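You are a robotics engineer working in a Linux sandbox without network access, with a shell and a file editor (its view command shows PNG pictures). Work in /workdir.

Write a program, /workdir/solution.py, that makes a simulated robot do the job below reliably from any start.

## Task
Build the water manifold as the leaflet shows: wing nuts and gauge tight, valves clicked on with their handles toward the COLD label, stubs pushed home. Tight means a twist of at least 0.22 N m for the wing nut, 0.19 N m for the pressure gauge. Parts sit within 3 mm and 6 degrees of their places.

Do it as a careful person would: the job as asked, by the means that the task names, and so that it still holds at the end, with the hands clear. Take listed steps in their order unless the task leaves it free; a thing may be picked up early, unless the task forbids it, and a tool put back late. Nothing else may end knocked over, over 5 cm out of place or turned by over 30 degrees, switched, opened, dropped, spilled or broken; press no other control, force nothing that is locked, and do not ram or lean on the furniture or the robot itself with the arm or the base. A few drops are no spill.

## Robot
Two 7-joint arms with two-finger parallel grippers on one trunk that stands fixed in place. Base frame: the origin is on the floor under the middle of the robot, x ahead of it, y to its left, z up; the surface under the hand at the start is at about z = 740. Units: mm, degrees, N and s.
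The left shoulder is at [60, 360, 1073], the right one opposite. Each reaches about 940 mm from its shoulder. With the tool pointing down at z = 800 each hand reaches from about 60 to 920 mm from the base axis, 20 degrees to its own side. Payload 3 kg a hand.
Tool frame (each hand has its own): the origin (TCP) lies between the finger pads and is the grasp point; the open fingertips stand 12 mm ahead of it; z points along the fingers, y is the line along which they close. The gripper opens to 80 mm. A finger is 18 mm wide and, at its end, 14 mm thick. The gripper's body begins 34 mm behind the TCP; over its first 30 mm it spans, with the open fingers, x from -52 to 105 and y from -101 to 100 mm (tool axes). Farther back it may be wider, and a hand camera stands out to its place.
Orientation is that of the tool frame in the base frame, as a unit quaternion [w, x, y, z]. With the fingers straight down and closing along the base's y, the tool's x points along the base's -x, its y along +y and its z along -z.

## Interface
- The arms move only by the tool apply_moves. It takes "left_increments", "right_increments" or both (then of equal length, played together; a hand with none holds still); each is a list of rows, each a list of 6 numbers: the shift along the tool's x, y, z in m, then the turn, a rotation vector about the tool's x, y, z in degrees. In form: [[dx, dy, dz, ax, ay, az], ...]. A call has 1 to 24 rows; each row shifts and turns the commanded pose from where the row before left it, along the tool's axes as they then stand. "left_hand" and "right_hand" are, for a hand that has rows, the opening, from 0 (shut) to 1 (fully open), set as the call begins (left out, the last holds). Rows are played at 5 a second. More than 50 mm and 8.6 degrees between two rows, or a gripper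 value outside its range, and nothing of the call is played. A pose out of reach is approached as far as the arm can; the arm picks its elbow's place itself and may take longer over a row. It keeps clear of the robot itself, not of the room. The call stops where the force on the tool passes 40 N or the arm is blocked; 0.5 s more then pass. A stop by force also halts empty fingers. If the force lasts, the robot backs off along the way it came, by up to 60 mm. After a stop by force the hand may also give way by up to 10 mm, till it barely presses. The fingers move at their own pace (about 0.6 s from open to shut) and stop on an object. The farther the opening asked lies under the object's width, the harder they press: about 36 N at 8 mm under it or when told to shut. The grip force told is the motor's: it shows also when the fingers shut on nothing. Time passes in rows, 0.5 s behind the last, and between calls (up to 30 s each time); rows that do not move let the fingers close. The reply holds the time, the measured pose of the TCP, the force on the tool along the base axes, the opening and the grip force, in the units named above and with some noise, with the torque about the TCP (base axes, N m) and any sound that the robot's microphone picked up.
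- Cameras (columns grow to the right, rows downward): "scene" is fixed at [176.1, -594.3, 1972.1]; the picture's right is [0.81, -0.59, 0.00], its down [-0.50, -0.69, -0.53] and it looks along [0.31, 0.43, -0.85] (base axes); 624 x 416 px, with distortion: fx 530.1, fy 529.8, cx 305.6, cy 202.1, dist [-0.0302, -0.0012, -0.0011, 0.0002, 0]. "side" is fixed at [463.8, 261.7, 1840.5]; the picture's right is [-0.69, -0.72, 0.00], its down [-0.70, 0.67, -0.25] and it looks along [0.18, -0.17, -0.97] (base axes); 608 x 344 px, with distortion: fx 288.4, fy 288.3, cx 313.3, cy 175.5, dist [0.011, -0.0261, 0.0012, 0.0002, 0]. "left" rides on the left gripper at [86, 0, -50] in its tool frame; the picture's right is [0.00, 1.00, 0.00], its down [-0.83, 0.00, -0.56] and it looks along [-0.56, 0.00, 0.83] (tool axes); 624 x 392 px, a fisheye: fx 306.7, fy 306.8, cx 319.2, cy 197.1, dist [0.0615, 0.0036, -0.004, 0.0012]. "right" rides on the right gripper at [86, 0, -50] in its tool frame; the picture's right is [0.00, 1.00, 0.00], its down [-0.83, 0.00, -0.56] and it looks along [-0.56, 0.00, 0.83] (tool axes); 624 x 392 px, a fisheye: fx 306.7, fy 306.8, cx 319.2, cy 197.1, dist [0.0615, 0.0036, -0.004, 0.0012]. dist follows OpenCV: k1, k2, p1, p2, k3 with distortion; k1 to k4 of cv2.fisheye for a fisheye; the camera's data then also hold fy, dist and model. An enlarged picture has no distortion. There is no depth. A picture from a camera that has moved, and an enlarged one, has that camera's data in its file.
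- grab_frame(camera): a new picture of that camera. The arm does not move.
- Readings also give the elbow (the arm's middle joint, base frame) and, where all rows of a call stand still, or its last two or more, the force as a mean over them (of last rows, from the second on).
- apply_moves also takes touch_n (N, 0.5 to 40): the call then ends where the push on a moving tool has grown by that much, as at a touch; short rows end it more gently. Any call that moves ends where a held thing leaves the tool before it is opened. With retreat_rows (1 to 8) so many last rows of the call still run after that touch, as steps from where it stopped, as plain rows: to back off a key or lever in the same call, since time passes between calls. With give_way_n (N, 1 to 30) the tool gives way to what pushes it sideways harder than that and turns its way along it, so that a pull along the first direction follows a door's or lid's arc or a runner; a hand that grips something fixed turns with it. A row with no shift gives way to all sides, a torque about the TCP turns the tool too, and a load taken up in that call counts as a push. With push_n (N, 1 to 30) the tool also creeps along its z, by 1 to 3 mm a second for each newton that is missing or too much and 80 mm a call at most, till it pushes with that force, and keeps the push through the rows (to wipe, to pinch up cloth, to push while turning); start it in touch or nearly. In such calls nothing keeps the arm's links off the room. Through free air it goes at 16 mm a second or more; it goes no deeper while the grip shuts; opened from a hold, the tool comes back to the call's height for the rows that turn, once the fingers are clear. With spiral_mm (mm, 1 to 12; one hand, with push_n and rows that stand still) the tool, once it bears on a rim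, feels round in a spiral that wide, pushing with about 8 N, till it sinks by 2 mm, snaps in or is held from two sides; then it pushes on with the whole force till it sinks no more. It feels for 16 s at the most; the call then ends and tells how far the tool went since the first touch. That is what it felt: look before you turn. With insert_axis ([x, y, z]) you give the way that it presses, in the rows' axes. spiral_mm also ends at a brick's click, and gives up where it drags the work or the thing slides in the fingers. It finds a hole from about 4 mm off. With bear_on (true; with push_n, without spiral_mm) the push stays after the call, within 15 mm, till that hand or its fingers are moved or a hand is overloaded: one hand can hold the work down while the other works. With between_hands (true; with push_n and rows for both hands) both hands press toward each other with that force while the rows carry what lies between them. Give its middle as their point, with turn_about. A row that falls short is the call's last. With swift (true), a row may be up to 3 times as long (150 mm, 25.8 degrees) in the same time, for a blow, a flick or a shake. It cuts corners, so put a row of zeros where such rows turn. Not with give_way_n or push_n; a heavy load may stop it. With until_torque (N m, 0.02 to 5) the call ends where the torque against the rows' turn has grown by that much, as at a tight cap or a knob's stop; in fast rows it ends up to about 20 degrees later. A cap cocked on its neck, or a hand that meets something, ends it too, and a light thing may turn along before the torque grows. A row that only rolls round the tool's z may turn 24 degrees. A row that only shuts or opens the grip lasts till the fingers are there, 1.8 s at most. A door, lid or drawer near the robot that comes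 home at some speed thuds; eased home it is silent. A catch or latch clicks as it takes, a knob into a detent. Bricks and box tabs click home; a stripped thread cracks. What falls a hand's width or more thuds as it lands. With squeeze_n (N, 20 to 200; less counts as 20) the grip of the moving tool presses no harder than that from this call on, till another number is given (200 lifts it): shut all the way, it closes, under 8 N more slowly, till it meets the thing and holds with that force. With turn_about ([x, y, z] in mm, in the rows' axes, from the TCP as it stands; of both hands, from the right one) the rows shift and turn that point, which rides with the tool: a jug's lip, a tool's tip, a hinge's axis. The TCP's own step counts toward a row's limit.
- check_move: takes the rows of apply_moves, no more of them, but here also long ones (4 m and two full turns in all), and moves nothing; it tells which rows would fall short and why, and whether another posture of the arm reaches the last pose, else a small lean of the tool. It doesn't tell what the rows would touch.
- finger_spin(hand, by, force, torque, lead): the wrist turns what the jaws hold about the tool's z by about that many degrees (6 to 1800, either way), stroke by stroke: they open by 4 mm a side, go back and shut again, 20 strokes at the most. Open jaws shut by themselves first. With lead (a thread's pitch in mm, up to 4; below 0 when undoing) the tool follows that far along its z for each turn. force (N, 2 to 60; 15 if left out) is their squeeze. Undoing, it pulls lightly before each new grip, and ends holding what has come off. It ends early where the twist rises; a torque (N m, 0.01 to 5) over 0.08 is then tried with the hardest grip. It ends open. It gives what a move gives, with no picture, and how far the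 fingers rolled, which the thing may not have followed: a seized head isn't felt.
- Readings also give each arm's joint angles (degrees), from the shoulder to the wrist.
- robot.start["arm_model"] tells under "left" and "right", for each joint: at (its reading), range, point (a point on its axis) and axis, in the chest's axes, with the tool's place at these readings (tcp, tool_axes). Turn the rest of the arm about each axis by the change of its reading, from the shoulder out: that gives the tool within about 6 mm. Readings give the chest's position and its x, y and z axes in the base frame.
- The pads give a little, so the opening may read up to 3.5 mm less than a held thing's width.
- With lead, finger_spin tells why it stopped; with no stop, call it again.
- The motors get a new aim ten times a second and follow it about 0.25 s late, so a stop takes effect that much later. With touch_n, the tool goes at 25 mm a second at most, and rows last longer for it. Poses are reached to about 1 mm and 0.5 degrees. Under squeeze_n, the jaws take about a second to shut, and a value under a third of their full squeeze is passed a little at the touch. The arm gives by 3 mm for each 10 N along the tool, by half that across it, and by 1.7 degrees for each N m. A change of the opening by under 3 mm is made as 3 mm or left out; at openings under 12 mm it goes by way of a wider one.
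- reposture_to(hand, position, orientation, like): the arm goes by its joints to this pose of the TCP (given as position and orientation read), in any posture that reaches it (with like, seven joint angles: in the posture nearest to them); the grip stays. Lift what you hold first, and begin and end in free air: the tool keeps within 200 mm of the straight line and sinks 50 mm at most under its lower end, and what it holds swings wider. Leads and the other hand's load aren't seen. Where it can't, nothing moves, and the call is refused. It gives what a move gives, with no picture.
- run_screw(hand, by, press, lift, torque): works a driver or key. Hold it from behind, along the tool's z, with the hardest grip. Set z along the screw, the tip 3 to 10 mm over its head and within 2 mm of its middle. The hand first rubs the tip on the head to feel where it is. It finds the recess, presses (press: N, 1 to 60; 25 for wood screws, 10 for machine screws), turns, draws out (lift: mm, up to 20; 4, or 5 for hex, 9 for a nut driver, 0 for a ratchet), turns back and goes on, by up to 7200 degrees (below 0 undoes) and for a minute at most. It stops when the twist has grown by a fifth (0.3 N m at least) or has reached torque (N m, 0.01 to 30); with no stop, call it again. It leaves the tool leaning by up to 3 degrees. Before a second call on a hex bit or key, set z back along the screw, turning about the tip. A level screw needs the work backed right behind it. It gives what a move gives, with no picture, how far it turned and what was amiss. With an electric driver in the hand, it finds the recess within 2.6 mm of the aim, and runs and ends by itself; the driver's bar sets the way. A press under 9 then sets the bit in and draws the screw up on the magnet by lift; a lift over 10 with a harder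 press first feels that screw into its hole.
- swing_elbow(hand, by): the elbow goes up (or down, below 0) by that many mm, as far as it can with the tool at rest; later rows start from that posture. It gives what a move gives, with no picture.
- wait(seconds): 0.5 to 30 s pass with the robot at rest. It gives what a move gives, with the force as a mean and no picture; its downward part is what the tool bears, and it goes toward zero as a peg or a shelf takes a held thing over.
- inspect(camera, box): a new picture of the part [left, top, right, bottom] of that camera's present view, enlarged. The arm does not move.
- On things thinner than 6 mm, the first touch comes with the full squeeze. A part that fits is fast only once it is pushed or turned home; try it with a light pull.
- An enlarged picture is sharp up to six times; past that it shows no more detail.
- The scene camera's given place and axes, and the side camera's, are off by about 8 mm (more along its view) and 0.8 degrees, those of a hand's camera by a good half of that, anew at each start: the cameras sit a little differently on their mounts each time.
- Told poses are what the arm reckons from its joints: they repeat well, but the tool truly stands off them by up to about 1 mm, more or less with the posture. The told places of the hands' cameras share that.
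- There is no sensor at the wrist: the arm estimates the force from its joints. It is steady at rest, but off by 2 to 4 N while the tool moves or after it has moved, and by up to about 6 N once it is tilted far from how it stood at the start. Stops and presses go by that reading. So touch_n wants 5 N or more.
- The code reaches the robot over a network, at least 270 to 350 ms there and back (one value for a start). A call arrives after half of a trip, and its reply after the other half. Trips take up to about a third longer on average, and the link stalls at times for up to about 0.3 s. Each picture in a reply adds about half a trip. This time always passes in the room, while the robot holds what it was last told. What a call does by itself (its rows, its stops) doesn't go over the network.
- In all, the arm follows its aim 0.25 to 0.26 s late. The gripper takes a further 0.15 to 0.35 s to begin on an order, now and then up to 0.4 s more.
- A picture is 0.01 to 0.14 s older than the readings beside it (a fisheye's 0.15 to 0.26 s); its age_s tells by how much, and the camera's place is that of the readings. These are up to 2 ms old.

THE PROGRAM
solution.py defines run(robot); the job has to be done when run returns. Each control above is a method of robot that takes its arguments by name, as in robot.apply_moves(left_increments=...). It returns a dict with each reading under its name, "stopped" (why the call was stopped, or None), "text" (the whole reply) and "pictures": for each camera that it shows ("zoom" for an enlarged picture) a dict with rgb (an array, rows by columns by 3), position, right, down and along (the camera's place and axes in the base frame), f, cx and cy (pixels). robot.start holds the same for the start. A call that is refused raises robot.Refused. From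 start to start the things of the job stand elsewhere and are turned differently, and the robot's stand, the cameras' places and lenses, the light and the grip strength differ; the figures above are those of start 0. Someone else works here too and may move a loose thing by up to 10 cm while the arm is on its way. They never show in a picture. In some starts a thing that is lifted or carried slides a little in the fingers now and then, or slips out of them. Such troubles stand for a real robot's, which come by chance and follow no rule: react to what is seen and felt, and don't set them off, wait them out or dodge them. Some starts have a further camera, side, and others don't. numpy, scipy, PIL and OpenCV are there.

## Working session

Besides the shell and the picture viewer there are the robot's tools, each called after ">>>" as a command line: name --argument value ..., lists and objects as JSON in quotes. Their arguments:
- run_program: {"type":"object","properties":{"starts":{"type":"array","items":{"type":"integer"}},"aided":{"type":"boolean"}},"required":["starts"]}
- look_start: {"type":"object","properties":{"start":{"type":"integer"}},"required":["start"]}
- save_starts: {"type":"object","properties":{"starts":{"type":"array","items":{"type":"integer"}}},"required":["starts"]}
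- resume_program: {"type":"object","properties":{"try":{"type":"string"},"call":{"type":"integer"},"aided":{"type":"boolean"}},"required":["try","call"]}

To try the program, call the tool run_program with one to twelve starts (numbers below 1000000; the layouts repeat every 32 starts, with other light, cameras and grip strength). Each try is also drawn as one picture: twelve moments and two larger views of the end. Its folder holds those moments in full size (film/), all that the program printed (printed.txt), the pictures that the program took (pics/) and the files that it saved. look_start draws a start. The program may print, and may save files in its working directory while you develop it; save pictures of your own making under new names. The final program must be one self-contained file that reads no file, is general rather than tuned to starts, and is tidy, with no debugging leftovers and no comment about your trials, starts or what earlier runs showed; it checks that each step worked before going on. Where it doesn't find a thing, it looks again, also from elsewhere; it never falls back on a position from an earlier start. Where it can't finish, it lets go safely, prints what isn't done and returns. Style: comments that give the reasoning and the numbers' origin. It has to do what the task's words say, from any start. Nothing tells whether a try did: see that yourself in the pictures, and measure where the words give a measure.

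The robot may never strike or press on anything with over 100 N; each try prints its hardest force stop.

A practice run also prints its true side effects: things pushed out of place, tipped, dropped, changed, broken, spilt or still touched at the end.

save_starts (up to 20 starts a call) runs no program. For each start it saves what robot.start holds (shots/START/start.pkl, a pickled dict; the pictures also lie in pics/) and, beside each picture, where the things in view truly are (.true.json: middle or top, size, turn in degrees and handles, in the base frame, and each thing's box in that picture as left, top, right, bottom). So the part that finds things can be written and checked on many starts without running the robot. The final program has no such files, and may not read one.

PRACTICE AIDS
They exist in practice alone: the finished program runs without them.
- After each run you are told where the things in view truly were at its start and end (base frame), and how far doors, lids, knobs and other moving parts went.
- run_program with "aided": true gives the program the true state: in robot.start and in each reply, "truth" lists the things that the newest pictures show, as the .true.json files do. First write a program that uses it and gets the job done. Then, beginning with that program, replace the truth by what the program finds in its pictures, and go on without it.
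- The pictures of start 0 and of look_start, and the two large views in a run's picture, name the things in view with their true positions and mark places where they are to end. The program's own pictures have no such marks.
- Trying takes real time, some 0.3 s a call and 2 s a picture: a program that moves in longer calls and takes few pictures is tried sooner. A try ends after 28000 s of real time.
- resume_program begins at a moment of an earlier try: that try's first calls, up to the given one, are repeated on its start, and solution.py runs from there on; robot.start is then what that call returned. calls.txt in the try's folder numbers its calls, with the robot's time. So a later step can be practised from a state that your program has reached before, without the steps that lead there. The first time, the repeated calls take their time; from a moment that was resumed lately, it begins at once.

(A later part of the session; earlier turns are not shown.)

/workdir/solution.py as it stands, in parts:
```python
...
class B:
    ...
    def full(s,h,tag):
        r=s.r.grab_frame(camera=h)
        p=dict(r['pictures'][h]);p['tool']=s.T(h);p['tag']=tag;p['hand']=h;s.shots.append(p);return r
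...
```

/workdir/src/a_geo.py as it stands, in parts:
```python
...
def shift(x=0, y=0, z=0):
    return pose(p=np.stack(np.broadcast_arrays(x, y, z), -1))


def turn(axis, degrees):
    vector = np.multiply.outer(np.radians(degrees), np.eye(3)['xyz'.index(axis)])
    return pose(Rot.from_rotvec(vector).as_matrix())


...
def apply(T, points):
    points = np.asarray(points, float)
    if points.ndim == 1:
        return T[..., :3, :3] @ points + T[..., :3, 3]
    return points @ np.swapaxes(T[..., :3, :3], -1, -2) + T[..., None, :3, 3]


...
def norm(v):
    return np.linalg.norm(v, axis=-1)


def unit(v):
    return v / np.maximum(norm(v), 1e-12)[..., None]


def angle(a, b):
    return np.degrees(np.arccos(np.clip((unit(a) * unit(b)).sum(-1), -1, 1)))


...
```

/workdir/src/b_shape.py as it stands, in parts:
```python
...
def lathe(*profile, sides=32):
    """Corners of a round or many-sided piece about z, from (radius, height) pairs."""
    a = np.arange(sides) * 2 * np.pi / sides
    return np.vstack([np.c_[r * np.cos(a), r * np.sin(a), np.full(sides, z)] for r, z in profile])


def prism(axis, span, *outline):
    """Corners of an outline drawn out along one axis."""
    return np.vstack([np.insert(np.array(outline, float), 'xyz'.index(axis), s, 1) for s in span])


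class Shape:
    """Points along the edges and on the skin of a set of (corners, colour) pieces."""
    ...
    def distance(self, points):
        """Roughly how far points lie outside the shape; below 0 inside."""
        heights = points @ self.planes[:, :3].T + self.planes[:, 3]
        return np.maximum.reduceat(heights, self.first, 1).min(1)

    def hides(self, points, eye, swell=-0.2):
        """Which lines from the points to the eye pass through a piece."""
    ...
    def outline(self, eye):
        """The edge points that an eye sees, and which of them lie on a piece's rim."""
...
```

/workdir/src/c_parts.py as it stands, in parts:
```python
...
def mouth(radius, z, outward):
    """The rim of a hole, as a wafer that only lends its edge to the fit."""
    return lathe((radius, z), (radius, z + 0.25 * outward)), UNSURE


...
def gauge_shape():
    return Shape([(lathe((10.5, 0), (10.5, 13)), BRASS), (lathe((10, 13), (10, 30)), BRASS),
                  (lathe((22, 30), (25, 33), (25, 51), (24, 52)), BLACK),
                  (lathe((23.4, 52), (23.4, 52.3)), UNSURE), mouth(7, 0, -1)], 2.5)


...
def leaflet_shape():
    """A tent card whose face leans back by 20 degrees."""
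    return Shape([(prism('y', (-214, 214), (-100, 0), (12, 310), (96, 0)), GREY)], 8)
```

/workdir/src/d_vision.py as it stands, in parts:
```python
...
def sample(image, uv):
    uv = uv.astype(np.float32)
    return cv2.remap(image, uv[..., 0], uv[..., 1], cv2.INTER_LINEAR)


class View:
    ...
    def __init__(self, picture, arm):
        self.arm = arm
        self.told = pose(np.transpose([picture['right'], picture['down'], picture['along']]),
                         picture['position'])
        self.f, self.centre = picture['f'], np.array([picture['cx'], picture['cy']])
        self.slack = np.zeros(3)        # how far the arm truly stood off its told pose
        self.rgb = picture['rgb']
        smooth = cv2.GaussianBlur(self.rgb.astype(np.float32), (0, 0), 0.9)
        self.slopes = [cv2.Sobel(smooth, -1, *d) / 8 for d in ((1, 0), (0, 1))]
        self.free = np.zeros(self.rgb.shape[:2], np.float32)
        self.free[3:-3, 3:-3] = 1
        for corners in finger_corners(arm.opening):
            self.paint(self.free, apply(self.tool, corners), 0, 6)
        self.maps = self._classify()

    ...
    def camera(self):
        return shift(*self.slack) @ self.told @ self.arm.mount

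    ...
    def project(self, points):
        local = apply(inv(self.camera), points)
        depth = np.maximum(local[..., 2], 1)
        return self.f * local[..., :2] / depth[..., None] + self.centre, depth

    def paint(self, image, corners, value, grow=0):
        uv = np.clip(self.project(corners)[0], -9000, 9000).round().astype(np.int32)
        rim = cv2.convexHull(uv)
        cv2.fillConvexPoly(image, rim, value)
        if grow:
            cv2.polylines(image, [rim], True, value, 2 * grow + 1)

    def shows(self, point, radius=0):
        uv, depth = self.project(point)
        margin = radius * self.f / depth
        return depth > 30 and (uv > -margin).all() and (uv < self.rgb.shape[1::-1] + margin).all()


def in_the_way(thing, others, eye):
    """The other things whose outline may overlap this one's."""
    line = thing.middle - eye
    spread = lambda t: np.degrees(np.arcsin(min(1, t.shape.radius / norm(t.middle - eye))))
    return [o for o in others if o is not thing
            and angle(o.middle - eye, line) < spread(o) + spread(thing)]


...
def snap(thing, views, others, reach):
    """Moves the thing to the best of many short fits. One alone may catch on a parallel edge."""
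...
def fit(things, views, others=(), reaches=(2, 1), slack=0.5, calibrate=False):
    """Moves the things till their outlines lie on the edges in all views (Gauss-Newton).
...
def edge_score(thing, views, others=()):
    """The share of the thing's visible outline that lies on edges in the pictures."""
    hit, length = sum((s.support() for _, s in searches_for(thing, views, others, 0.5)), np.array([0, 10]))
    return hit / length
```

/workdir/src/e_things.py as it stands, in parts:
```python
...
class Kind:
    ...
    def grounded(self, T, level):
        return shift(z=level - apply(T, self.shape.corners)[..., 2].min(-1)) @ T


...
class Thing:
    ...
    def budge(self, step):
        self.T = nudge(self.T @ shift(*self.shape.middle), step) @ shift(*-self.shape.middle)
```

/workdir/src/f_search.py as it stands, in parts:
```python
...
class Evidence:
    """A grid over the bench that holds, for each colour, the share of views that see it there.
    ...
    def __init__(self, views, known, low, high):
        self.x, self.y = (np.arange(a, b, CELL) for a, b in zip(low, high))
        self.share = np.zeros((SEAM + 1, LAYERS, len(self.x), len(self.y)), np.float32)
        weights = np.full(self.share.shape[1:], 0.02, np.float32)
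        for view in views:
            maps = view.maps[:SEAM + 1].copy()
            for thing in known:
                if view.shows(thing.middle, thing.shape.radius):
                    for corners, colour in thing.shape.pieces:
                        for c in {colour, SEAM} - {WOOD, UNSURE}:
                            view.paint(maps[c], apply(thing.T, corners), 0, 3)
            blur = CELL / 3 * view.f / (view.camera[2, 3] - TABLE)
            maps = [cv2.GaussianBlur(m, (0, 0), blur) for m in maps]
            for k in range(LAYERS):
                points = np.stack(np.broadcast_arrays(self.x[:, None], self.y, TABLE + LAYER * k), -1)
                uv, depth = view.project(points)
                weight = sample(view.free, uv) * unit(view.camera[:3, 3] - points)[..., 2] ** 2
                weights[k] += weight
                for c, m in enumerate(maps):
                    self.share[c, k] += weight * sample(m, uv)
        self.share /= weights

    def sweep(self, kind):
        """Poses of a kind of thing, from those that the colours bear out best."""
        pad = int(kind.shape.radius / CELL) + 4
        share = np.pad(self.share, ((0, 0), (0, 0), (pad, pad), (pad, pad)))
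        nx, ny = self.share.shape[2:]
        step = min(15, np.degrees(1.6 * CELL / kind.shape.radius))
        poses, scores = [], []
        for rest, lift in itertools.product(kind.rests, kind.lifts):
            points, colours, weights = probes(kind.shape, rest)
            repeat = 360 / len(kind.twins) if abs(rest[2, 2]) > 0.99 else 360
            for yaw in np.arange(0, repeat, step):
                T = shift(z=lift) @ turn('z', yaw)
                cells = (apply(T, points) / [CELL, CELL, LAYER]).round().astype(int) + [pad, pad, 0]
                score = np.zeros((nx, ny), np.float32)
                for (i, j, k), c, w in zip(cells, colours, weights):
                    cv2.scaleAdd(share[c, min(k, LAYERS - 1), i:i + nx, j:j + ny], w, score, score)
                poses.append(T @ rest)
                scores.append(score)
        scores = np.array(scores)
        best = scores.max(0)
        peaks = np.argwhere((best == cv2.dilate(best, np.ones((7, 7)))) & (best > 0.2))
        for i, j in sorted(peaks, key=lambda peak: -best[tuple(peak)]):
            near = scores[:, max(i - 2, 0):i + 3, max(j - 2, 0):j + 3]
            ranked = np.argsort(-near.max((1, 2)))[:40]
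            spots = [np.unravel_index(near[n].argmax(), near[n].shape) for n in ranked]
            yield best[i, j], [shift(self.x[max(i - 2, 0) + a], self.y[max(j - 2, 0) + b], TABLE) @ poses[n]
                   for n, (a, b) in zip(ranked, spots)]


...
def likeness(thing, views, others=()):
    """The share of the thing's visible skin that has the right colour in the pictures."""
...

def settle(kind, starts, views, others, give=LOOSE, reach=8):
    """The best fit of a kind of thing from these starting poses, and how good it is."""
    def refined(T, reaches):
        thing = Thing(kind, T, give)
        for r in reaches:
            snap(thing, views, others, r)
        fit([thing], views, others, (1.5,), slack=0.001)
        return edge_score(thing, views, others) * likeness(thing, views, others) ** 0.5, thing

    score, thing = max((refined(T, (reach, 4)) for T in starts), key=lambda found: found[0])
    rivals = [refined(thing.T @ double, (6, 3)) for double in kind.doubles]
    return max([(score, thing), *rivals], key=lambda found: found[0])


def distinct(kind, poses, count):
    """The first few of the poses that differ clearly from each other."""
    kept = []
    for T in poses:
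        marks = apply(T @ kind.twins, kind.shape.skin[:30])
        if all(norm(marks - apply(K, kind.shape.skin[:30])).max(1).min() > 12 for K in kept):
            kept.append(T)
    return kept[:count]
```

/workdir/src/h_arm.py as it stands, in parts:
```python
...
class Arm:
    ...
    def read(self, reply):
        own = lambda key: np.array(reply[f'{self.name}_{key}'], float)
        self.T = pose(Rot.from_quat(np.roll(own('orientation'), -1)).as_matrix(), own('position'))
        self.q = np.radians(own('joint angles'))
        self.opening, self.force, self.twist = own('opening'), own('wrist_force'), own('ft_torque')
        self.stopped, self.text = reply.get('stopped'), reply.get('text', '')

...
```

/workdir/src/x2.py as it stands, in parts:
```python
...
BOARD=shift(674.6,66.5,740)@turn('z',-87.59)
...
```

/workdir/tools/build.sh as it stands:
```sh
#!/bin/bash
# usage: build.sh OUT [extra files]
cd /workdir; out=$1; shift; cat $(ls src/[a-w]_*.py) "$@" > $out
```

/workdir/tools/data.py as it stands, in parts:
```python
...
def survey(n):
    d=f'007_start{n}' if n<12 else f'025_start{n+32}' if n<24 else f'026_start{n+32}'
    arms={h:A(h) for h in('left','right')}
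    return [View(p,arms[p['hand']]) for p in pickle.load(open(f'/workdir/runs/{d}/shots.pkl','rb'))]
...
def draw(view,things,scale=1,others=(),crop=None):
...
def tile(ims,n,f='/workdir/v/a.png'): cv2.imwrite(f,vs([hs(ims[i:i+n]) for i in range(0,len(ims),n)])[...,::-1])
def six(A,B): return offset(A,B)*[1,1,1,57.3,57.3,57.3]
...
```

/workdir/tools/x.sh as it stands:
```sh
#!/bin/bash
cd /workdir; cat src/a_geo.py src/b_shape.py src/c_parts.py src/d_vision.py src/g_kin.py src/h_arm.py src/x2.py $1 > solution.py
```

View /workdir/v/a.png

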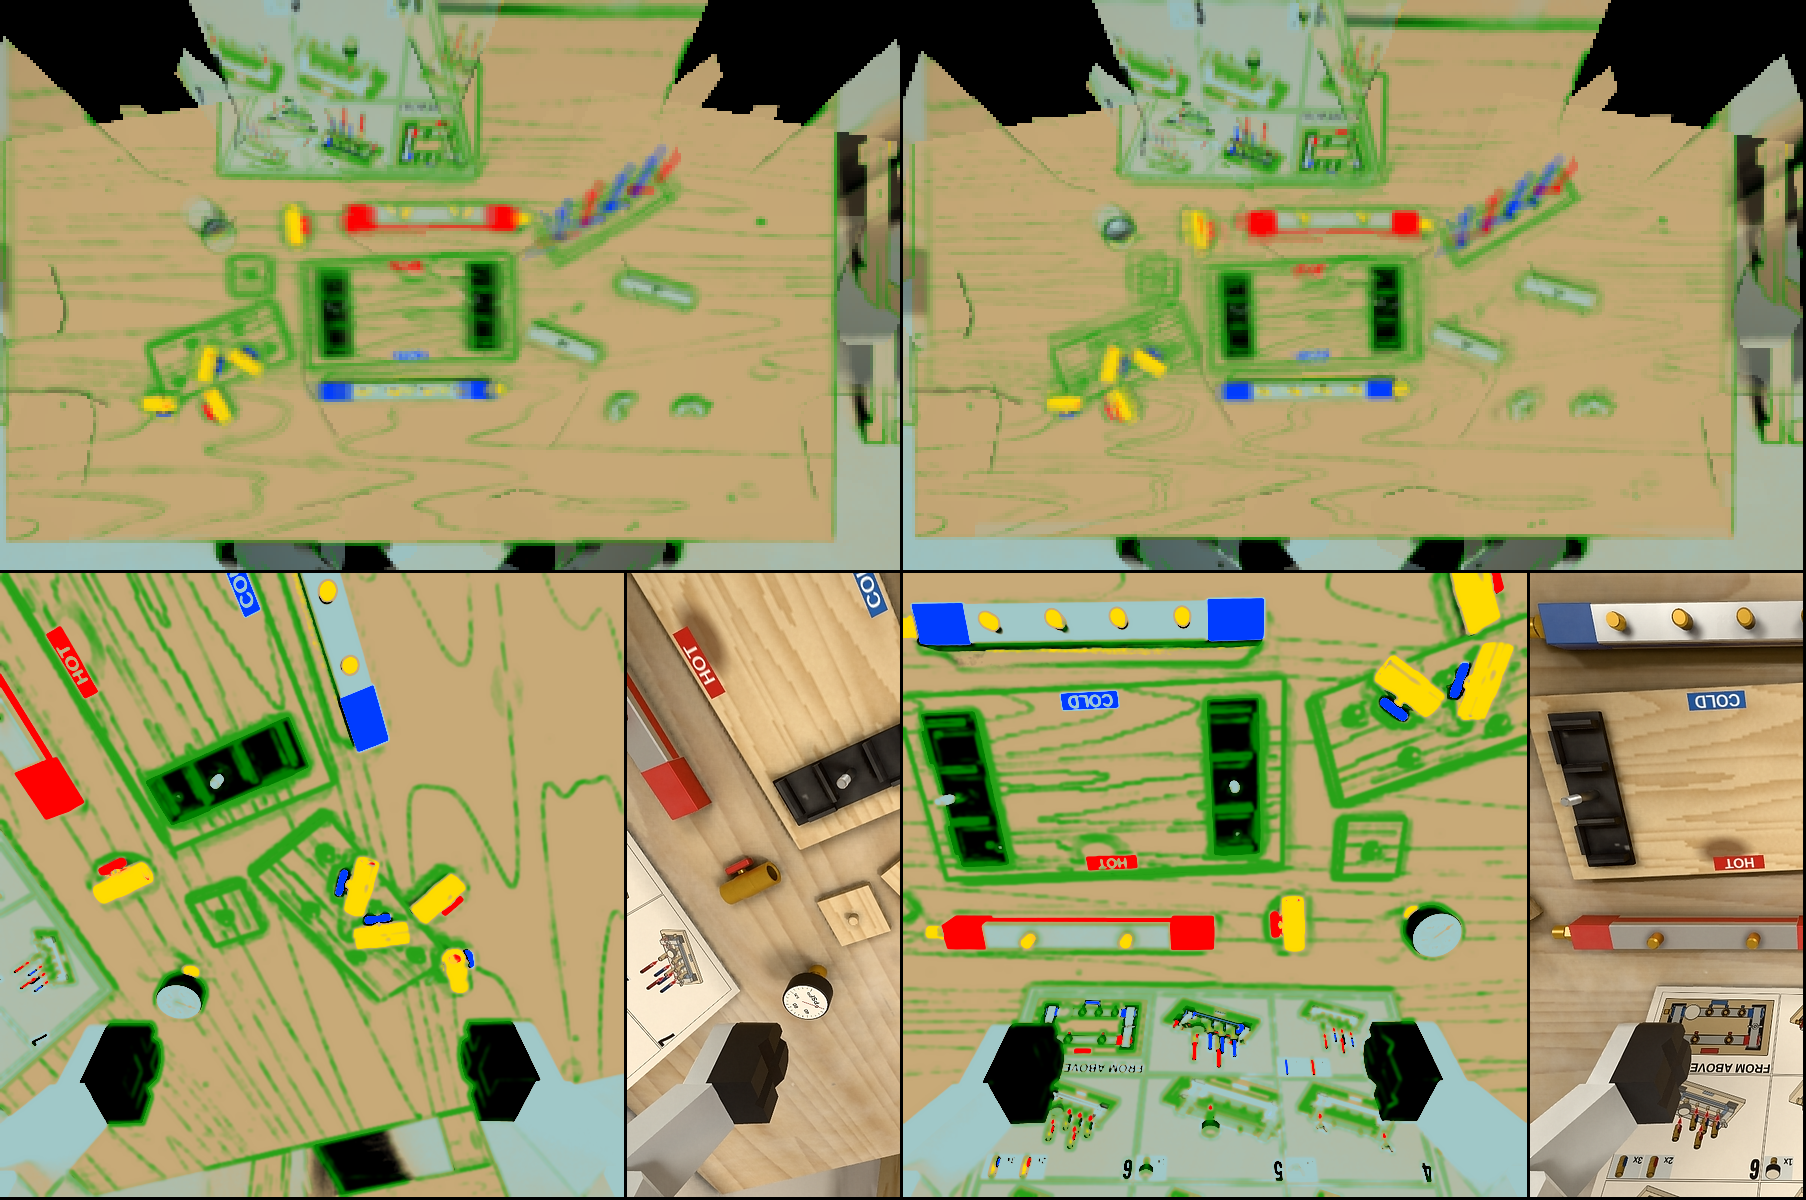

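```bash
cd /workdir; python3 - <<'E'
s=open('src/c_parts.py').read()
s=s.replace("(lathe((23.4, 52), (23.4, 52.3)), UNSURE), mouth(7, 0, -1)]","(lathe((23.4, 52), (23.4, 52.3)), GREY), mouth(7, 0, -1)]")
open('src/c_parts.py','w').write(s)
s=open('src/d_vision.py').read()
s=s.replace("""            self.paint(self.free, apply(self.tool, corners), 0, 6)
""","""            self.paint(self.free, apply(self.tool, corners), 0, int(1.5 + self.f / 60))
""")
open('src/d_vision.py','w').write(s)
s=open('src/f_search.py').read()
s=s.replace("""        self.share /= weights
""","""        self.share /= weights
        # The bench is the hull of the largest stretch of wood; the floor beyond it is grey.
        _, labels, sizes, _ = cv2.connectedComponentsWithStats(
            cv2.erode(np.uint8(self.share[WOOD, 0] > 0.7), np.ones((3, 3))))
        self.bench = np.zeros(labels.shape, np.uint8)
        if len(sizes) > 1:
            wood = cv2.findNonZero(np.uint8(labels == 1 + sizes[1:, cv2.CC_STAT_AREA].argmax()))
            cv2.fillConvexPoly(self.bench, cv2.convexHull(wood), 1)
""")
s=s.replace("""        best = scores.max(0)
""","""        best = scores.max(0) * self.bench
""")
s+='''

def overlaps(thing, others):
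    points = apply(thing.T, thing.shape.skin[:100])
    return any((other.shape.distance(apply(inv(other.T), points)) < -1.5).mean() > 0.08 for other in others
               if norm(other.middle - thing.middle) < other.shape.radius + thing.shape.radius)


def find(kind, count, evidence, views, known):
    """Up to count things of a kind, besides the known ones."""
    found = []
    for sc, starts in itertools.islice(evidence.sweep(kind), count + 3):
        others = known + [thing for _, thing in found]
        if any(norm(t.middle - apply(starts[0], kind.shape.middle)) < 15 for t in others if t.kind is kind):
            continue
        big = kind.shape.radius > 100
        score, thing = settle(kind, distinct(kind, starts, 3), views, others, FLAT if big else LOOSE)
        thing.info=(sc,score,edge_score(thing,views,others),likeness(thing,views,others))
        if not overlaps(thing, others):
            found.append((score, thing))
    return [thing for _, thing in sorted(found, key=lambda f: -f[0])]
'''
open('src/f_search.py','w').write(s)
E
cat > /tmp/s1.py <<'E'
exec(open('/workdir/tools/data.py').read())
for n in map(int,sys.argv[1:]):
    t0=time.time();V=survey(n);known=[]
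    for stage in ([(BOARD,1),(MANIFOLD[BLUE],1),(MANIFOLD[RED],1)],[(LEAFLET,1),(VALVE[BLUE],3),(VALVE[RED],2),(STUB[BLUE],3),(STUB[RED],2)],[(GAUGE,1),(STRAP,2)],[(NUT,2),(RACK,1),(PEG_BOARDS[0],1),(PEG_BOARDS[1],1)]):
        E=Evidence(V,known,(250,-750),(1200,750))
        for kind,c in stage:
            t=time.time();f=find(kind,c,E,V,known);known+=f[:c]
            print(' ',kind.name,'%.1fs'%(time.time()-t),*['[%.2f %.2f e%.2f l%.2f'%t.info+' %d,%d,%d]'%tuple(t.middle) for t in f])
        if len(known)==3: fit(known,V,reaches=(12,8,5,3,2,1),calibrate=True)
    print(n,'%.1f'%(time.time()-t0))
    tile([draw(v,known) for v in V[:8]],4)
E
time python3 /tmp/s1.py 0
```

```text
  board 8.1s [0.55 0.27 e0.32 l0.70 677,66,773] [0.37 0.09 e0.13 l0.43 884,170,776]
  cold manifold 9.2s [0.45 0.21 e0.27 l0.58 546,60,760] [0.24 0.06 e0.16 l0.14 825,110,753] [0.26 0.05 e0.12 l0.20 929,232,753]
  hot manifold 6.8s [0.38 0.18 e0.28 l0.43 836,17,753] [0.27 0.07 e0.13 l0.25 509,497,754]
  leaflet 0.9s [0.47 0.05 e0.11 l0.20 355,534,894]
  blue valve 5.3s [0.66 0.50 e0.54 l0.85 587,397,760] [0.67 0.48 e0.52 l0.85 595,336,759] [0.48 0.45 e0.51 l0.77 516,479,755] [0.39 0.14 e0.20 l0.47 848,-308,780] [0.40 0.12 e0.18 l0.43 794,-170,780] [0.45 0.11 e0.21 l0.25 859,-278,759]
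  red valve 4.7s [0.65 0.51 e0.55 l0.86 515,390,749] [0.71 0.49 e0.51 l0.90 820,250,750] [0.36 0.29 e0.43 l0.45 587,397,758] [0.42 0.16 e0.22 l0.49 886,-325,776] [0.37 0.11 e0.18 l0.39 819,224,760]
  blue stub 2.2s [0.48 0.50 e0.59 l0.70 860,-300,793] [0.52 0.48 e0.59 l0.66 791,-181,792] [0.46 0.46 e0.57 l0.65 837,-260,793] [0.43 0.05 e0.15 l0.10 888,-314,757] [0.44 0.02 e0.11 l0.03 877,-278,751]
  red stub 1.9s [0.53 0.49 e0.58 l0.73 814,-221,793] [0.59 0.42 e0.50 l0.72 884,-340,792] [0.28 0.06 e0.14 l0.18 913,-361,757] [0.43 0.04 e0.16 l0.06 849,-231,754]
  gauge 1.4s [0.36 0.21 e0.32 l0.42 808,395,769] [0.27 0.16 e0.33 l0.23 284,84,764] [0.25 0.13 e0.37 l0.12 918,59,765] [0.26 0.11 e0.22 l0.25 461,722,776]
  strap 2.1s [0.59 0.56 e0.69 l0.65 622,-189,746] [0.52 0.42 e0.55 l0.58 711,-346,748] [0.35 0.38 e0.45 l0.71 1081,197,748] [0.36 0.36 e0.39 l0.83 278,34,751] [0.35 0.03 e0.09 l0.11 595,-256,754]
  wing nut 1.5s [0.53 0.44 e0.56 l0.63 514,-403,749] [0.57 0.41 e0.52 l0.63 516,-285,748] [0.51 0.27 e0.33 l0.69 1063,150,750] [0.45 0.25 e0.34 l0.54 1076,309,751] [0.51 0.24 e0.36 l0.45 951,70,752]
  rack 1.5s [0.23 0.23 e0.25 l0.86 948,-28,756] [0.29 0.23 e0.26 l0.81 906,110,756] [0.25 0.17 e0.20 l0.72 908,191,756]
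  peg board 3.8s [0.33 0.16 e0.16 l0.99 665,313,750] [0.31 0.13 e0.13 l0.99 689,326,749] [0.29 0.12 e0.12 l0.99 624,434,749]
  gauge stand 1.0s [0.26 0.35 e0.42 l0.68 1098,346,747] [0.26 0.32 e0.39 l0.67 933,150,748]
0 58.3
real	1m0.197s
user	0m59.023s
sys	0m0.731s
```

```bash
cd /workdir; python3 - <<'E'
s=open('src/c_parts.py').read()
old=s[s.index("    return Shape([(prism('y', (-214, 214)"):]
s=s.replace(old,"""    return Shape([(prism('y', (-214, 214), (-100, 0), (12, 310), (-94, 0)), GREY),
                  (prism('y', (-214, 214), (-94, 0), (12, 310), (96, 0)), UNSURE)], 10)
""")
open('src/c_parts.py','w').write(s)
s=open('src/f_search.py').read()
s=s.replace("""cv2.convexHull(wood), 1)
""","""cv2.convexHull(wood), 1)
        self.share *= self.bench
""").replace("scores.max(0) * self.bench","scores.max(0)")
old=s[s.index("def settle("):s.index("def distinct(")]
s=s.replace(old,'''GOOD, FAIR = 0.45, 0.3


def quality(thing, views, others):
    """Above GOOD for most things that are where they are believed to be; below FAIR they are not."""
    return edge_score(thing, views, others) * likeness(thing, views, others) ** 0.5


def settle(kind, starts, views, others, give=LOOSE, reach=8):
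    """The best fit of a kind of thing from these starting poses, and its quality."""
    def refined(T, reaches):
        thing = Thing(kind, T, give)
        for r in reaches:
            snap(thing, views, others, r)
        fit([thing], views, others, (1.5,), slack=0.001)
        return quality(thing, views, others), thing

    fits = []
    for T in starts:
        fits.append(refined(T, (reach, 4)))
        if fits[-1][0] > GOOD:
            break
    score, thing = max(fits, key=lambda found: found[0])
    rivals = [refined(thing.T @ double, (6, 3)) for double in kind.doubles if score > FAIR / 2]
    return max([(score, thing), *rivals], key=lambda found: found[0])


''')
old=s[s.index("def find("):]
s=s.replace(old,'''def find(kind, count, evidence, views, known):
    """Up to count things of a kind, besides the known ones."""
    found = []
    for sc, starts in itertools.islice(evidence.sweep(kind), count + 3):
        others = known + [thing for _, thing in found]
        big = kind.shape.radius > 100
        score, thing = settle(kind, distinct(kind, starts, 3), views, others, FLAT if big else LOOSE)
        thing.info=(sc,score,edge_score(thing,views,others),likeness(thing,views,others))
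        if not overlaps(thing, others):
            found.append((score, thing))
        if sum(score > GOOD for score, _ in found) == count:
            break
    return [thing for _, thing in sorted(found, key=lambda f: -f[0])]
''')
open('src/f_search.py','w').write(s)
E
cat > /tmp/s1.py <<'E'
exec(open('/workdir/tools/data.py').read())
for n in map(int,sys.argv[1:]):
    t0=time.time();V=survey(n);known=[]
    E=Evidence(V,known,(250,-750),(1200,750))
    b=Thing(BOARD,next(E.sweep(BOARD))[1][0],FLAT);fit([b],V,reaches=(12,8,5,3,2,1),calibrate=True);known=[b]
    print('board q %.2f %.1fs'%(quality(b,V,[]),time.time()-t0),b.middle,[six(np.eye(4),v.arm.mount) for v in (V[0],V[-1])])
    for stage in ([(MANIFOLD[BLUE],1),(MANIFOLD[RED],1),(LEAFLET,1)],[(VALVE[BLUE],3),(VALVE[RED],2),(STUB[BLUE],3),(STUB[RED],2),(STRAP,2)],[(GAUGE,1),(NUT,2),(RACK,1),(PEG_BOARDS[0],1),(PEG_BOARDS[1],1)]):
        E=Evidence(V,known,(250,-750),(1200,750))
        for kind,c in stage:
            t=time.time();f=find(kind,c,E,V,known);known+=f[:c]
            print(' ',kind.name,'%.1fs'%(time.time()-t),*['[%.2f %.2f e%.2f l%.2f'%t.info+' %d,%d,%d]'%tuple(t.middle) for t in f])
    print(n,'%.1f'%(time.time()-t0))
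    tile([draw(v,known) for v in V[:3]+V[6:9]],3)
E
time python3 /tmp/s1.py 0
```

```text
board q 0.55 2.9s [674.83  66.37 775.44] [array([ 0.02, -2.33, -9.24, -0.05,  0.31,  0.23]), array([-0.2 , -3.89, -5.89, -0.01,  0.03, -0.45])]
  cold manifold 2.3s [0.54 0.47 e0.55 l0.72 543,59,761]
  hot manifold 1.8s [0.44 0.55 e0.65 l0.72 827,18,761]
  leaflet 0.8s [0.55 0.07 e0.10 l0.50 364,602,894] [0.57 0.05 e0.07 l0.50 495,661,894]
  blue valve 3.8s [0.65 0.50 e0.54 l0.85 587,397,761] [0.67 0.49 e0.53 l0.85 595,336,761] [0.47 0.43 e0.49 l0.77 516,479,757] [0.44 0.12 e0.18 l0.46 842,-261,769] [0.39 0.12 e0.18 l0.42 855,-311,786] [0.40 0.12 e0.18 l0.44 794,-170,781]
  red valve 1.3s [0.65 0.50 e0.55 l0.86 516,390,751] [0.72 0.48 e0.51 l0.90 820,250,751]
  blue stub 0.5s [0.48 0.49 e0.60 l0.66 860,-300,794] [0.52 0.48 e0.59 l0.66 791,-181,793] [0.46 0.46 e0.58 l0.65 837,-260,794]
  red stub 1.8s [0.53 0.50 e0.58 l0.74 814,-221,794] [0.59 0.42 e0.49 l0.73 884,-340,792] [0.43 0.03 e0.18 l0.02 859,-233,757]
  strap 1.5s [0.59 0.56 e0.70 l0.65 622,-189,747] [0.52 0.42 e0.55 l0.58 711,-346,749] [0.46 0.29 e0.35 l0.70 283,32,752] [0.35 0.15 e0.21 l0.54 1141,324,744]
  gauge 1.6s [0.37 0.20 e0.30 l0.42 806,394,770] [0.32 0.12 e0.33 l0.13 328,65,765]
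  wing nut 1.5s [0.53 0.44 e0.56 l0.63 514,-403,750] [0.56 0.42 e0.53 l0.64 516,-285,749] [0.45 0.28 e0.31 l0.82 1094,246,749] [0.53 0.27 e0.32 l0.69 1063,150,750] [0.51 0.24 e0.36 l0.45 951,70,752]
  rack 1.2s [0.23 0.27 e0.28 l0.94 1166,-288,756] [0.24 0.24 e0.26 l0.87 949,-27,756] [0.28 0.23 e0.25 l0.81 906,110,756]
  peg board 3.9s [0.32 0.33 e0.41 l0.67 951,60,749] [0.34 0.16 e0.16 l0.99 666,313,750] [0.29 0.15 e0.15 l0.99 694,307,749] [0.32 0.10 e0.10 l0.99 684,339,749]
  gauge stand 0.2s [0.35 0.61 e0.61 l1.00 737,330,750]
0 29.0
real	0m30.881s
user	0m29.728s
sys	0m0.690s
```

View /workdir/v/a.png

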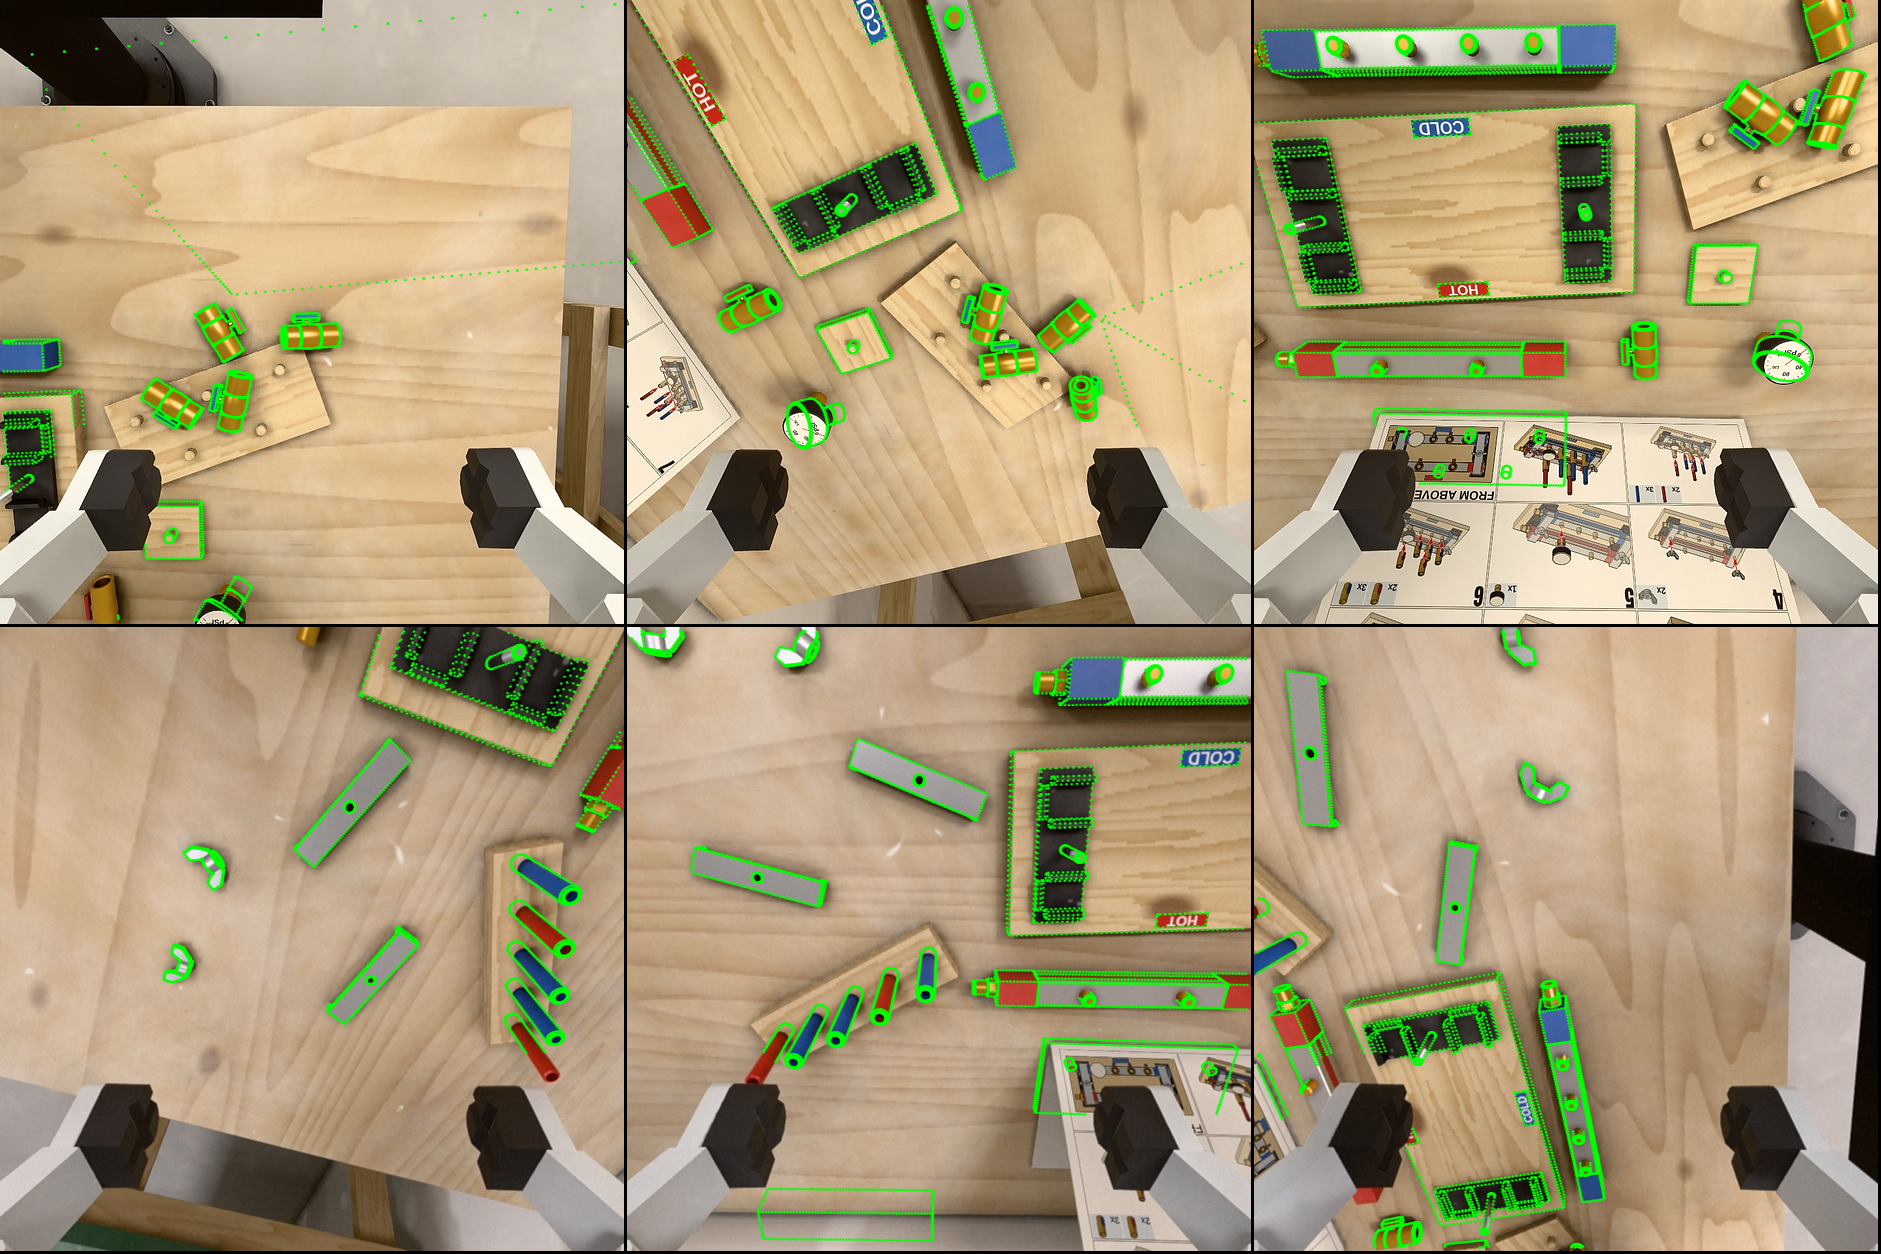

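```bash
cd /workdir; cat > src/f_search.py <<'E'


# ---------------------------------------------------------------------------------------------
# Finding things whose place is not known
# ---------------------------------------------------------------------------------------------

CELL, LAYER, LAYERS = 5, 8, 13
GOOD, FAIR = 0.42, 0.3      # true fits mostly have a quality above the first, false ones below the second


class Evidence:
    """A grid over the bench that holds, for each colour, the share of views that see it there.
    On a real surface all views agree. What the known things account for is left out."""

    def __init__(self, views, known, low=(250, -750), high=(1200, 750)):
        self.x, self.y = (np.arange(a, b, CELL) for a, b in zip(low, high))
        self.share = np.zeros((SEAM + 1, LAYERS, len(self.x), len(self.y)), np.float32)
        weights = np.full(self.share.shape[1:], 0.02, np.float32)
        for view in views:
            maps = view.maps[:SEAM + 1].copy()
            for thing in known:
                if view.shows(thing.middle, thing.shape.radius):
                    for corners, colour in thing.shape.pieces:
                        hidden = range(SEAM + 1) if thing.kind is LEAFLET else {colour, SEAM} - {WOOD, UNSURE}
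                        for c in hidden:
                            view.paint(maps[c], apply(thing.T, corners), 0, 3)
            blur = CELL / 3 * view.f / (view.camera[2, 3] - TABLE)
            maps = [cv2.GaussianBlur(m, (0, 0), blur) for m in maps]
            for k in range(LAYERS):
                points = np.stack(np.broadcast_arrays(self.x[:, None], self.y, TABLE + LAYER * k), -1)
                uv, _ = view.project(points)
                weight = sample(view.free, uv) * unit(view.camera[:3, 3] - points)[..., 2] ** 2
                weights[k] += weight
                for c, m in enumerate(maps):
                    self.share[c, k] += weight * sample(m, uv)
        self.share /= weights

    def sweep(self, kind, bench):
        """For each place on the bench where the colours bear a kind of thing out, the likeliest
        place first, a few clearly different poses."""
        pad = int(kind.shape.radius / CELL) + 6
        share = np.pad(self.share, ((0, 0), (0, 0), (pad, pad), (pad, pad)))
        nx, ny = self.share.shape[2:]
        step = min(15, np.degrees(1.6 * CELL / kind.shape.radius))
        poses, scores = [], []
        for rest in kind.rests:
            points, colours, weights = probes(kind.shape, rest)
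            yaws = np.arange(0, 360 / len(kind.twins) if abs(rest[2, 2]) > 0.99 else 360, step)
            # The leaflet stands facing its reader.
            for lift, yaw in itertools.product(kind.lifts, range(-30, 31, 2) if kind is LEAFLET else yaws):
                T = shift(z=lift) @ turn('z', yaw)
                cells = (apply(T, points) / [CELL, CELL, LAYER]).round().astype(int) + [pad, pad, 0]
                score = np.zeros((nx, ny), np.float32)
                for (i, j, k), c, w in zip(cells, colours, weights):
                    cv2.scaleAdd(share[c, min(k, LAYERS - 1), i:i + nx, j:j + ny], w, score, score)
                poses.append(T @ rest)
                scores.append(score)
        scores, poses = np.array(scores), np.array(poses)
        best = scores.max(0) * bench(self.x[:, None], self.y)
        peaks = np.argwhere((best == cv2.dilate(best, np.ones((7, 7)))) & (best > 0.15))
        for i, j in sorted(peaks, key=lambda peak: -best[tuple(peak)]):
            rows, columns = slice(max(i - 2, 0), i + 3), slice(max(j - 2, 0), j + 3)
            near = scores[:, rows, columns]
            a, b = np.unravel_index(near.reshape(len(near), -1).argmax(1), near.shape[1:])
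            starts = shift(self.x[rows][a], self.y[columns][b], TABLE) @ poses
            yield best[i, j], distinct(kind, starts, near.max((1, 2)))

    def bench(self):
        """A test of whether places lie on the bench: the least rectangle round the largest
        stretch of wood. The floor beyond it is grey, like the straps and nuts."""
        wood = cv2.morphologyEx(np.uint8(self.share[WOOD, 0] > 0.7), cv2.MORPH_OPEN, np.ones((9, 9)))
        _, labels, sizes, _ = cv2.connectedComponentsWithStats(wood)
        i, j = np.nonzero(labels == 1 + sizes[1:, cv2.CC_STAT_AREA].argmax())
        middle, size, slant = cv2.minAreaRect(np.float32(np.c_[self.x[i], self.y[j]]))
        into = inv(shift(*middle) @ turn('z', slant))

        def on_bench(x, y, margin=12):
            points = apply(into, np.stack(np.broadcast_arrays(x, y, 0), -1))
            return (np.abs(points[..., :2]) < np.array(size) / 2 - margin).all(-1)
        return on_bench


def probes(shape, rest):
    """Points at which a resting shape shows its colours from above, each colour counting the same,
    and points on a ring round it at which it must not. Bare wood shows only by its edges."""
    sky = rest[2, :3] * 1e4
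    points = apply(rest, shape.skin - 1.5 * shape.normal)
    seen = (shape.normal @ rest[2, :3] > -0.1) & ~shape.hides(shape.skin + 0.5 * shape.normal, sky)
    seen &= points[:, 2] < LAYER * LAYERS
    colours = set(shape.colour[seen]) - {WOOD, UNSURE}
    groups = {c: points[seen & (shape.colour == c)][:60 // len(colours)] for c in colours}
    if not groups:
        edge = apply(rest, shape.edge[shape.outline(sky)[0]])
        groups[SEAM] = edge[::1 + len(edge) // 100]
    inner = np.vstack([np.c_[g, np.tile([c, 1 / len(g) / len(groups)], (len(g), 1))] for c, g in groups.items()])
    rim = (apply(rest, shape.corners)[:, None] + lathe((7 if colours else 15, 0), sides=8))[..., :2].reshape(-1, 2)
    rim = rim[ConvexHull(rim).vertices]
    rim = np.vstack([rim, rim[:1]])
    along = np.r_[0, np.cumsum(norm(np.diff(rim, axis=0)))]
    ring = np.transpose([np.interp(np.arange(30) / 30 * along[-1], along, c) for c in rim.T])
    nearest = inner[cKDTree(inner[:, :2]).query(ring)[1]]
    rows = np.vstack([inner, np.c_[ring, nearest[:, 2:4], np.full(30, -1 / 30)]])
    return rows[:, :3], rows[:, 3].astype(int), rows[:, 4]


def distinct(kind, poses, scores):
    """The best few poses; each that is taken counts against those that lie as it does."""
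    marks = apply(poses[:, None] @ kind.twins, kind.shape.skin[:30])
    kept, worth = [], scores.copy()
    while len(kept) < 4 and worth.max() > 0.5 * scores.max():
        k = worth.argmax()
        kept.append(poses[k])
        worth[norm(poses[:, 2, :3] - poses[k, 2, :3]) < 0.1] *= 0.75
        worth[norm(marks - marks[k, 0]).max(2).min(1) < 12] = 0
    return kept


def likeness(thing, views, others=()):
    """The share of the thing's visible skin that has the right colour in the pictures."""
    shape, shares = thing.shape, []
    for colour in set(shape.colour) - {UNSURE}:
        chosen = np.flatnonzero(shape.colour == colour)[:120]
        points, right, total = apply(thing.T, shape.skin[chosen]), 0, 0
        for view in views:
            if view.shows(thing.middle, shape.radius):
                eye, uv = view.camera[:3, 3], view.project(points)[0][None]
                weight = (unit(eye - points) * (shape.normal[chosen] @ thing.T[:3, :3].T)).sum(1)
                weight = np.maximum(weight, 0) * sample(view.free, uv)[0]
                for other in [thing, *in_the_way(thing, others, eye)]:
                    into = inv(other.T)
                    weight *= ~other.shape.hides(apply(into, points), apply(into, eye))
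                right, total = right + weight @ sample(view.maps[colour], uv)[0], total + weight.sum()
        # A colour of which hardly anything is in sight says little either way.
        shares.append((right + 0.7) / (total + 1))
    return np.mean(shares)


def quality(thing, views, others):
    return edge_score(thing, views, others) * likeness(thing, views, others) ** 0.5


def ground(thing):
    """Sets a thing that very nearly rests flat on the bench exactly so; tells whether it did."""
    for rest, twin in itertools.product(thing.kind.rests, thing.kind.twins):
        up = (thing.T @ twin)[:3, :3] @ rest[2, :3]
        if angle(up, UP) < 6:
            level = Thing(thing.kind, thing.T)
            level.budge(np.r_[0, 0, 0, np.cross(up, UP)])
            level.T = thing.kind.grounded(level.T, TABLE)
            if abs(level.middle[2] - thing.middle[2]) < 2.5:
                thing.T, thing.give = level.T, FLAT
                return True
    return False


def settle(kind, starts, views, others, give=LOOSE, reach=8):
    """The best fit of a kind of thing from these starting poses, and its quality."""
    def refined(T, reaches):
        thing = Thing(kind, T, give)
        for r in reaches:
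            snap(thing, views, others, r)
        fit([thing], views, others, (1.5,), slack=0.001)
        return quality(thing, views, others), thing

    fits = []
    for T in starts:
        fits.append(refined(T, (reach, 4)))
        if fits[-1][0] > GOOD:
            break
    score, thing = max(fits, key=lambda found: found[0])
    rivals = [refined(thing.T @ double, (6, 3)) for double in kind.doubles if score > FAIR]
    return max([(score, thing), *rivals], key=lambda found: found[0])


def overlaps(thing, others):
    points = apply(thing.T, thing.shape.skin[:100])
    return any((other.shape.distance(apply(inv(other.T), points)) < -1.5).mean() > 0.08 for other in others
               if norm(other.middle - thing.middle) < other.shape.radius + thing.shape.radius
               and RACK not in (thing.kind, other.kind))       # the stubs stand in the rack


def find(kind, count, places, views, known):
    """Up to count things of a kind at the places of a sweep, besides the known ones."""
    found = []
    for sc, starts in itertools.islice(places, count + 3):
        others = known + [thing for _, thing in found]
        score, thing = settle(kind, starts, views, others, LOOSE if kind.pinches else FLAT)
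        thing.info=(sc,score,edge_score(thing,views,others),likeness(thing,views,others))
        if not overlaps(thing, others):
            found.append((score, thing))
        if sum(score > GOOD for score, _ in found) == count:
            break
    return [thing for _, thing in sorted(found, key=lambda f: -f[0])]
E
cat > /tmp/s1.py <<'E'
exec(open('/workdir/tools/data.py').read())
for n in map(int,sys.argv[1:]):
    t0=time.time();V=survey(n);known=[]
    E=Evidence(V,known);bench=E.bench()
    b=Thing(BOARD,next(E.sweep(BOARD,bench))[1][0],FLAT);fit([b],V,reaches=(12,8,5,3,2,1),calibrate=True);known=[b]
    print('board q %.2f %.1fs'%(quality(b,V,[]),time.time()-t0),b.middle,[six(np.eye(4),v.arm.mount) for v in (V[0],V[-1])])
    for stage in ([(MANIFOLD[BLUE],1),(MANIFOLD[RED],1),(LEAFLET,1)],[(VALVE[BLUE],3),(VALVE[RED],2),(STUB[BLUE],3),(STUB[RED],2),(STRAP,2),(GAUGE,1)],[(NUT,2),(RACK,1),(PEG_BOARDS[0],1),(PEG_BOARDS[1],1)]):
        E=Evidence(V,known)
        for kind,c in stage:
            t=time.time();f=find(kind,c,E.sweep(kind,bench),V,known);known+=f[:c]
            print(' ',kind.name,'%.1fs'%(time.time()-t),*['[%.2f %.2f e%.2f l%.2f'%t.info+' %d,%d,%d]'%tuple(t.middle) for t in f])
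    print(n,'%.1f'%(time.time()-t0))
    tile([draw(v,known) for v in V[:3]+V[6:9]],3)
E
time python3 /tmp/s1.py 0 2
```

```text
board q 0.55 2.9s [674.83  66.37 775.44] [array([ 0.02, -2.32, -9.23, -0.05,  0.31,  0.23]), array([-0.2 , -3.89, -5.89, -0.01,  0.03, -0.45])]
  cold manifold 2.5s [0.51 0.47 e0.55 l0.72 543,59,761]
  hot manifold 1.9s [0.40 0.56 e0.66 l0.73 827,18,761]
  leaflet 0.6s [0.82 0.07 e0.08 l0.70 352,594,894]
  blue valve 1.6s [0.64 0.50 e0.54 l0.85 587,397,761] [0.68 0.49 e0.53 l0.86 595,336,761] [0.47 0.44 e0.49 l0.78 516,479,757]
  red valve 1.2s [0.65 0.50 e0.54 l0.86 516,390,751] [0.72 0.48 e0.51 l0.90 820,250,751]
  blue stub 0.4s [0.48 0.49 e0.60 l0.66 860,-300,794] [0.55 0.48 e0.59 l0.67 791,-181,793] [0.45 0.47 e0.58 l0.65 837,-260,794]
  red stub 0.3s [0.54 0.50 e0.58 l0.75 814,-221,794] [0.63 0.42 e0.49 l0.74 884,-340,792]
  strap 1.6s [0.56 0.56 e0.70 l0.65 622,-189,747] [0.51 0.42 e0.55 l0.58 711,-346,749] [0.33 0.39 e0.48 l0.66 1196,368,755] [0.33 0.36 e0.41 l0.78 1195,248,754] [0.35 0.35 e0.42 l0.71 1080,194,748]
  gauge 0.4s [0.47 0.59 e0.66 l0.81 813,387,767]
  wing nut 0.4s [0.53 0.44 e0.56 l0.63 514,-403,750] [0.57 0.42 e0.53 l0.64 516,-285,749]
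  rack 0.9s [0.35 0.22 e0.23 l0.89 949,-27,756] [0.32 0.21 e0.25 l0.73 909,231,756] [0.31 0.20 e0.24 l0.72 908,192,756] [0.33 0.15 e0.16 l0.88 995,-36,756]
  peg board 0.6s [0.58 0.61 e0.62 l0.97 607,381,750]
  gauge stand 0.2s [0.69 0.61 e0.61 l1.00 737,330,750]
0 19.7
board q 0.52 2.6s [592.29 152.26 775.51] [array([ 4.51,  4.16,  2.84, -0.28, -0.  , -0.28]), array([-0.24,  5.15,  6.05,  0.22, -0.13, -0.21])]
  cold manifold 1.8s [0.49 0.51 e0.60 l0.72 725,209,762]
  hot manifold 1.3s [0.45 0.50 e0.59 l0.73 840,166,762]
  leaflet 0.4s [0.55 0.19 e0.23 l0.69 1125,183,894] [0.57 0.07 e0.08 l0.70 329,585,895]
  blue valve 1.3s [0.57 0.50 e0.56 l0.80 481,419,751] [0.68 0.47 e0.50 l0.88 749,465,751] [0.59 0.45 e0.51 l0.80 734,520,751]
  red valve 1.2s [0.65 0.49 e0.52 l0.90 596,402,762] [0.71 0.43 e0.46 l0.89 444,343,751]
  blue stub 0.5s [0.50 0.45 e0.55 l0.67 695,-169,795] [0.48 0.44 e0.53 l0.69 695,-216,795] [0.56 0.44 e0.54 l0.65 694,-77,794]
  red stub 0.4s [0.61 0.48 e0.54 l0.79 694,-123,795] [0.60 0.46 e0.52 l0.77 694,-262,795]
  strap 2.4s [0.72 0.55 e0.60 l0.86 456,-112,753] [0.40 0.38 e0.48 l0.61 913,240,750] [0.41 0.34 e0.42 l0.67 916,301,743] [0.44 0.33 e0.47 l0.47 816,-100,747] [0.51 0.27 e0.29 l0.86 1036,412,748]
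  gauge 3.1s [0.41 0.24 e0.32 l0.56 953,205,785] [0.39 0.22 e0.30 l0.55 953,423,781]
  wing nut 1.8s [0.44 0.37 e0.53 l0.49 567,-124,749] [0.52 0.22 e0.29 l0.60 934,188,747] [0.57 0.20 e0.28 l0.53 933,48,746] [0.63 0.20 e0.20 l0.99 1074,438,747] [0.53 0.20 e0.28 l0.51 929,64,750]
  rack 0.3s [0.33 0.40 e0.41 l0.94 1124,-275,756] [0.33 0.36 e0.36 l0.96 1124,-183,756] [0.27 0.12 e0.12 l0.99 1077,-265,756] [0.30 0.00 e0.00 l0.92 1124,-219,756]
  peg board 0.5s [0.62 0.60 e0.60 l0.98 569,470,750]
  gauge stand 0.2s [0.73 0.65 e0.65 l1.00 686,429,750]
2 21.8
real	0m44.184s
user	0m42.393s
sys	0m0.879s
```

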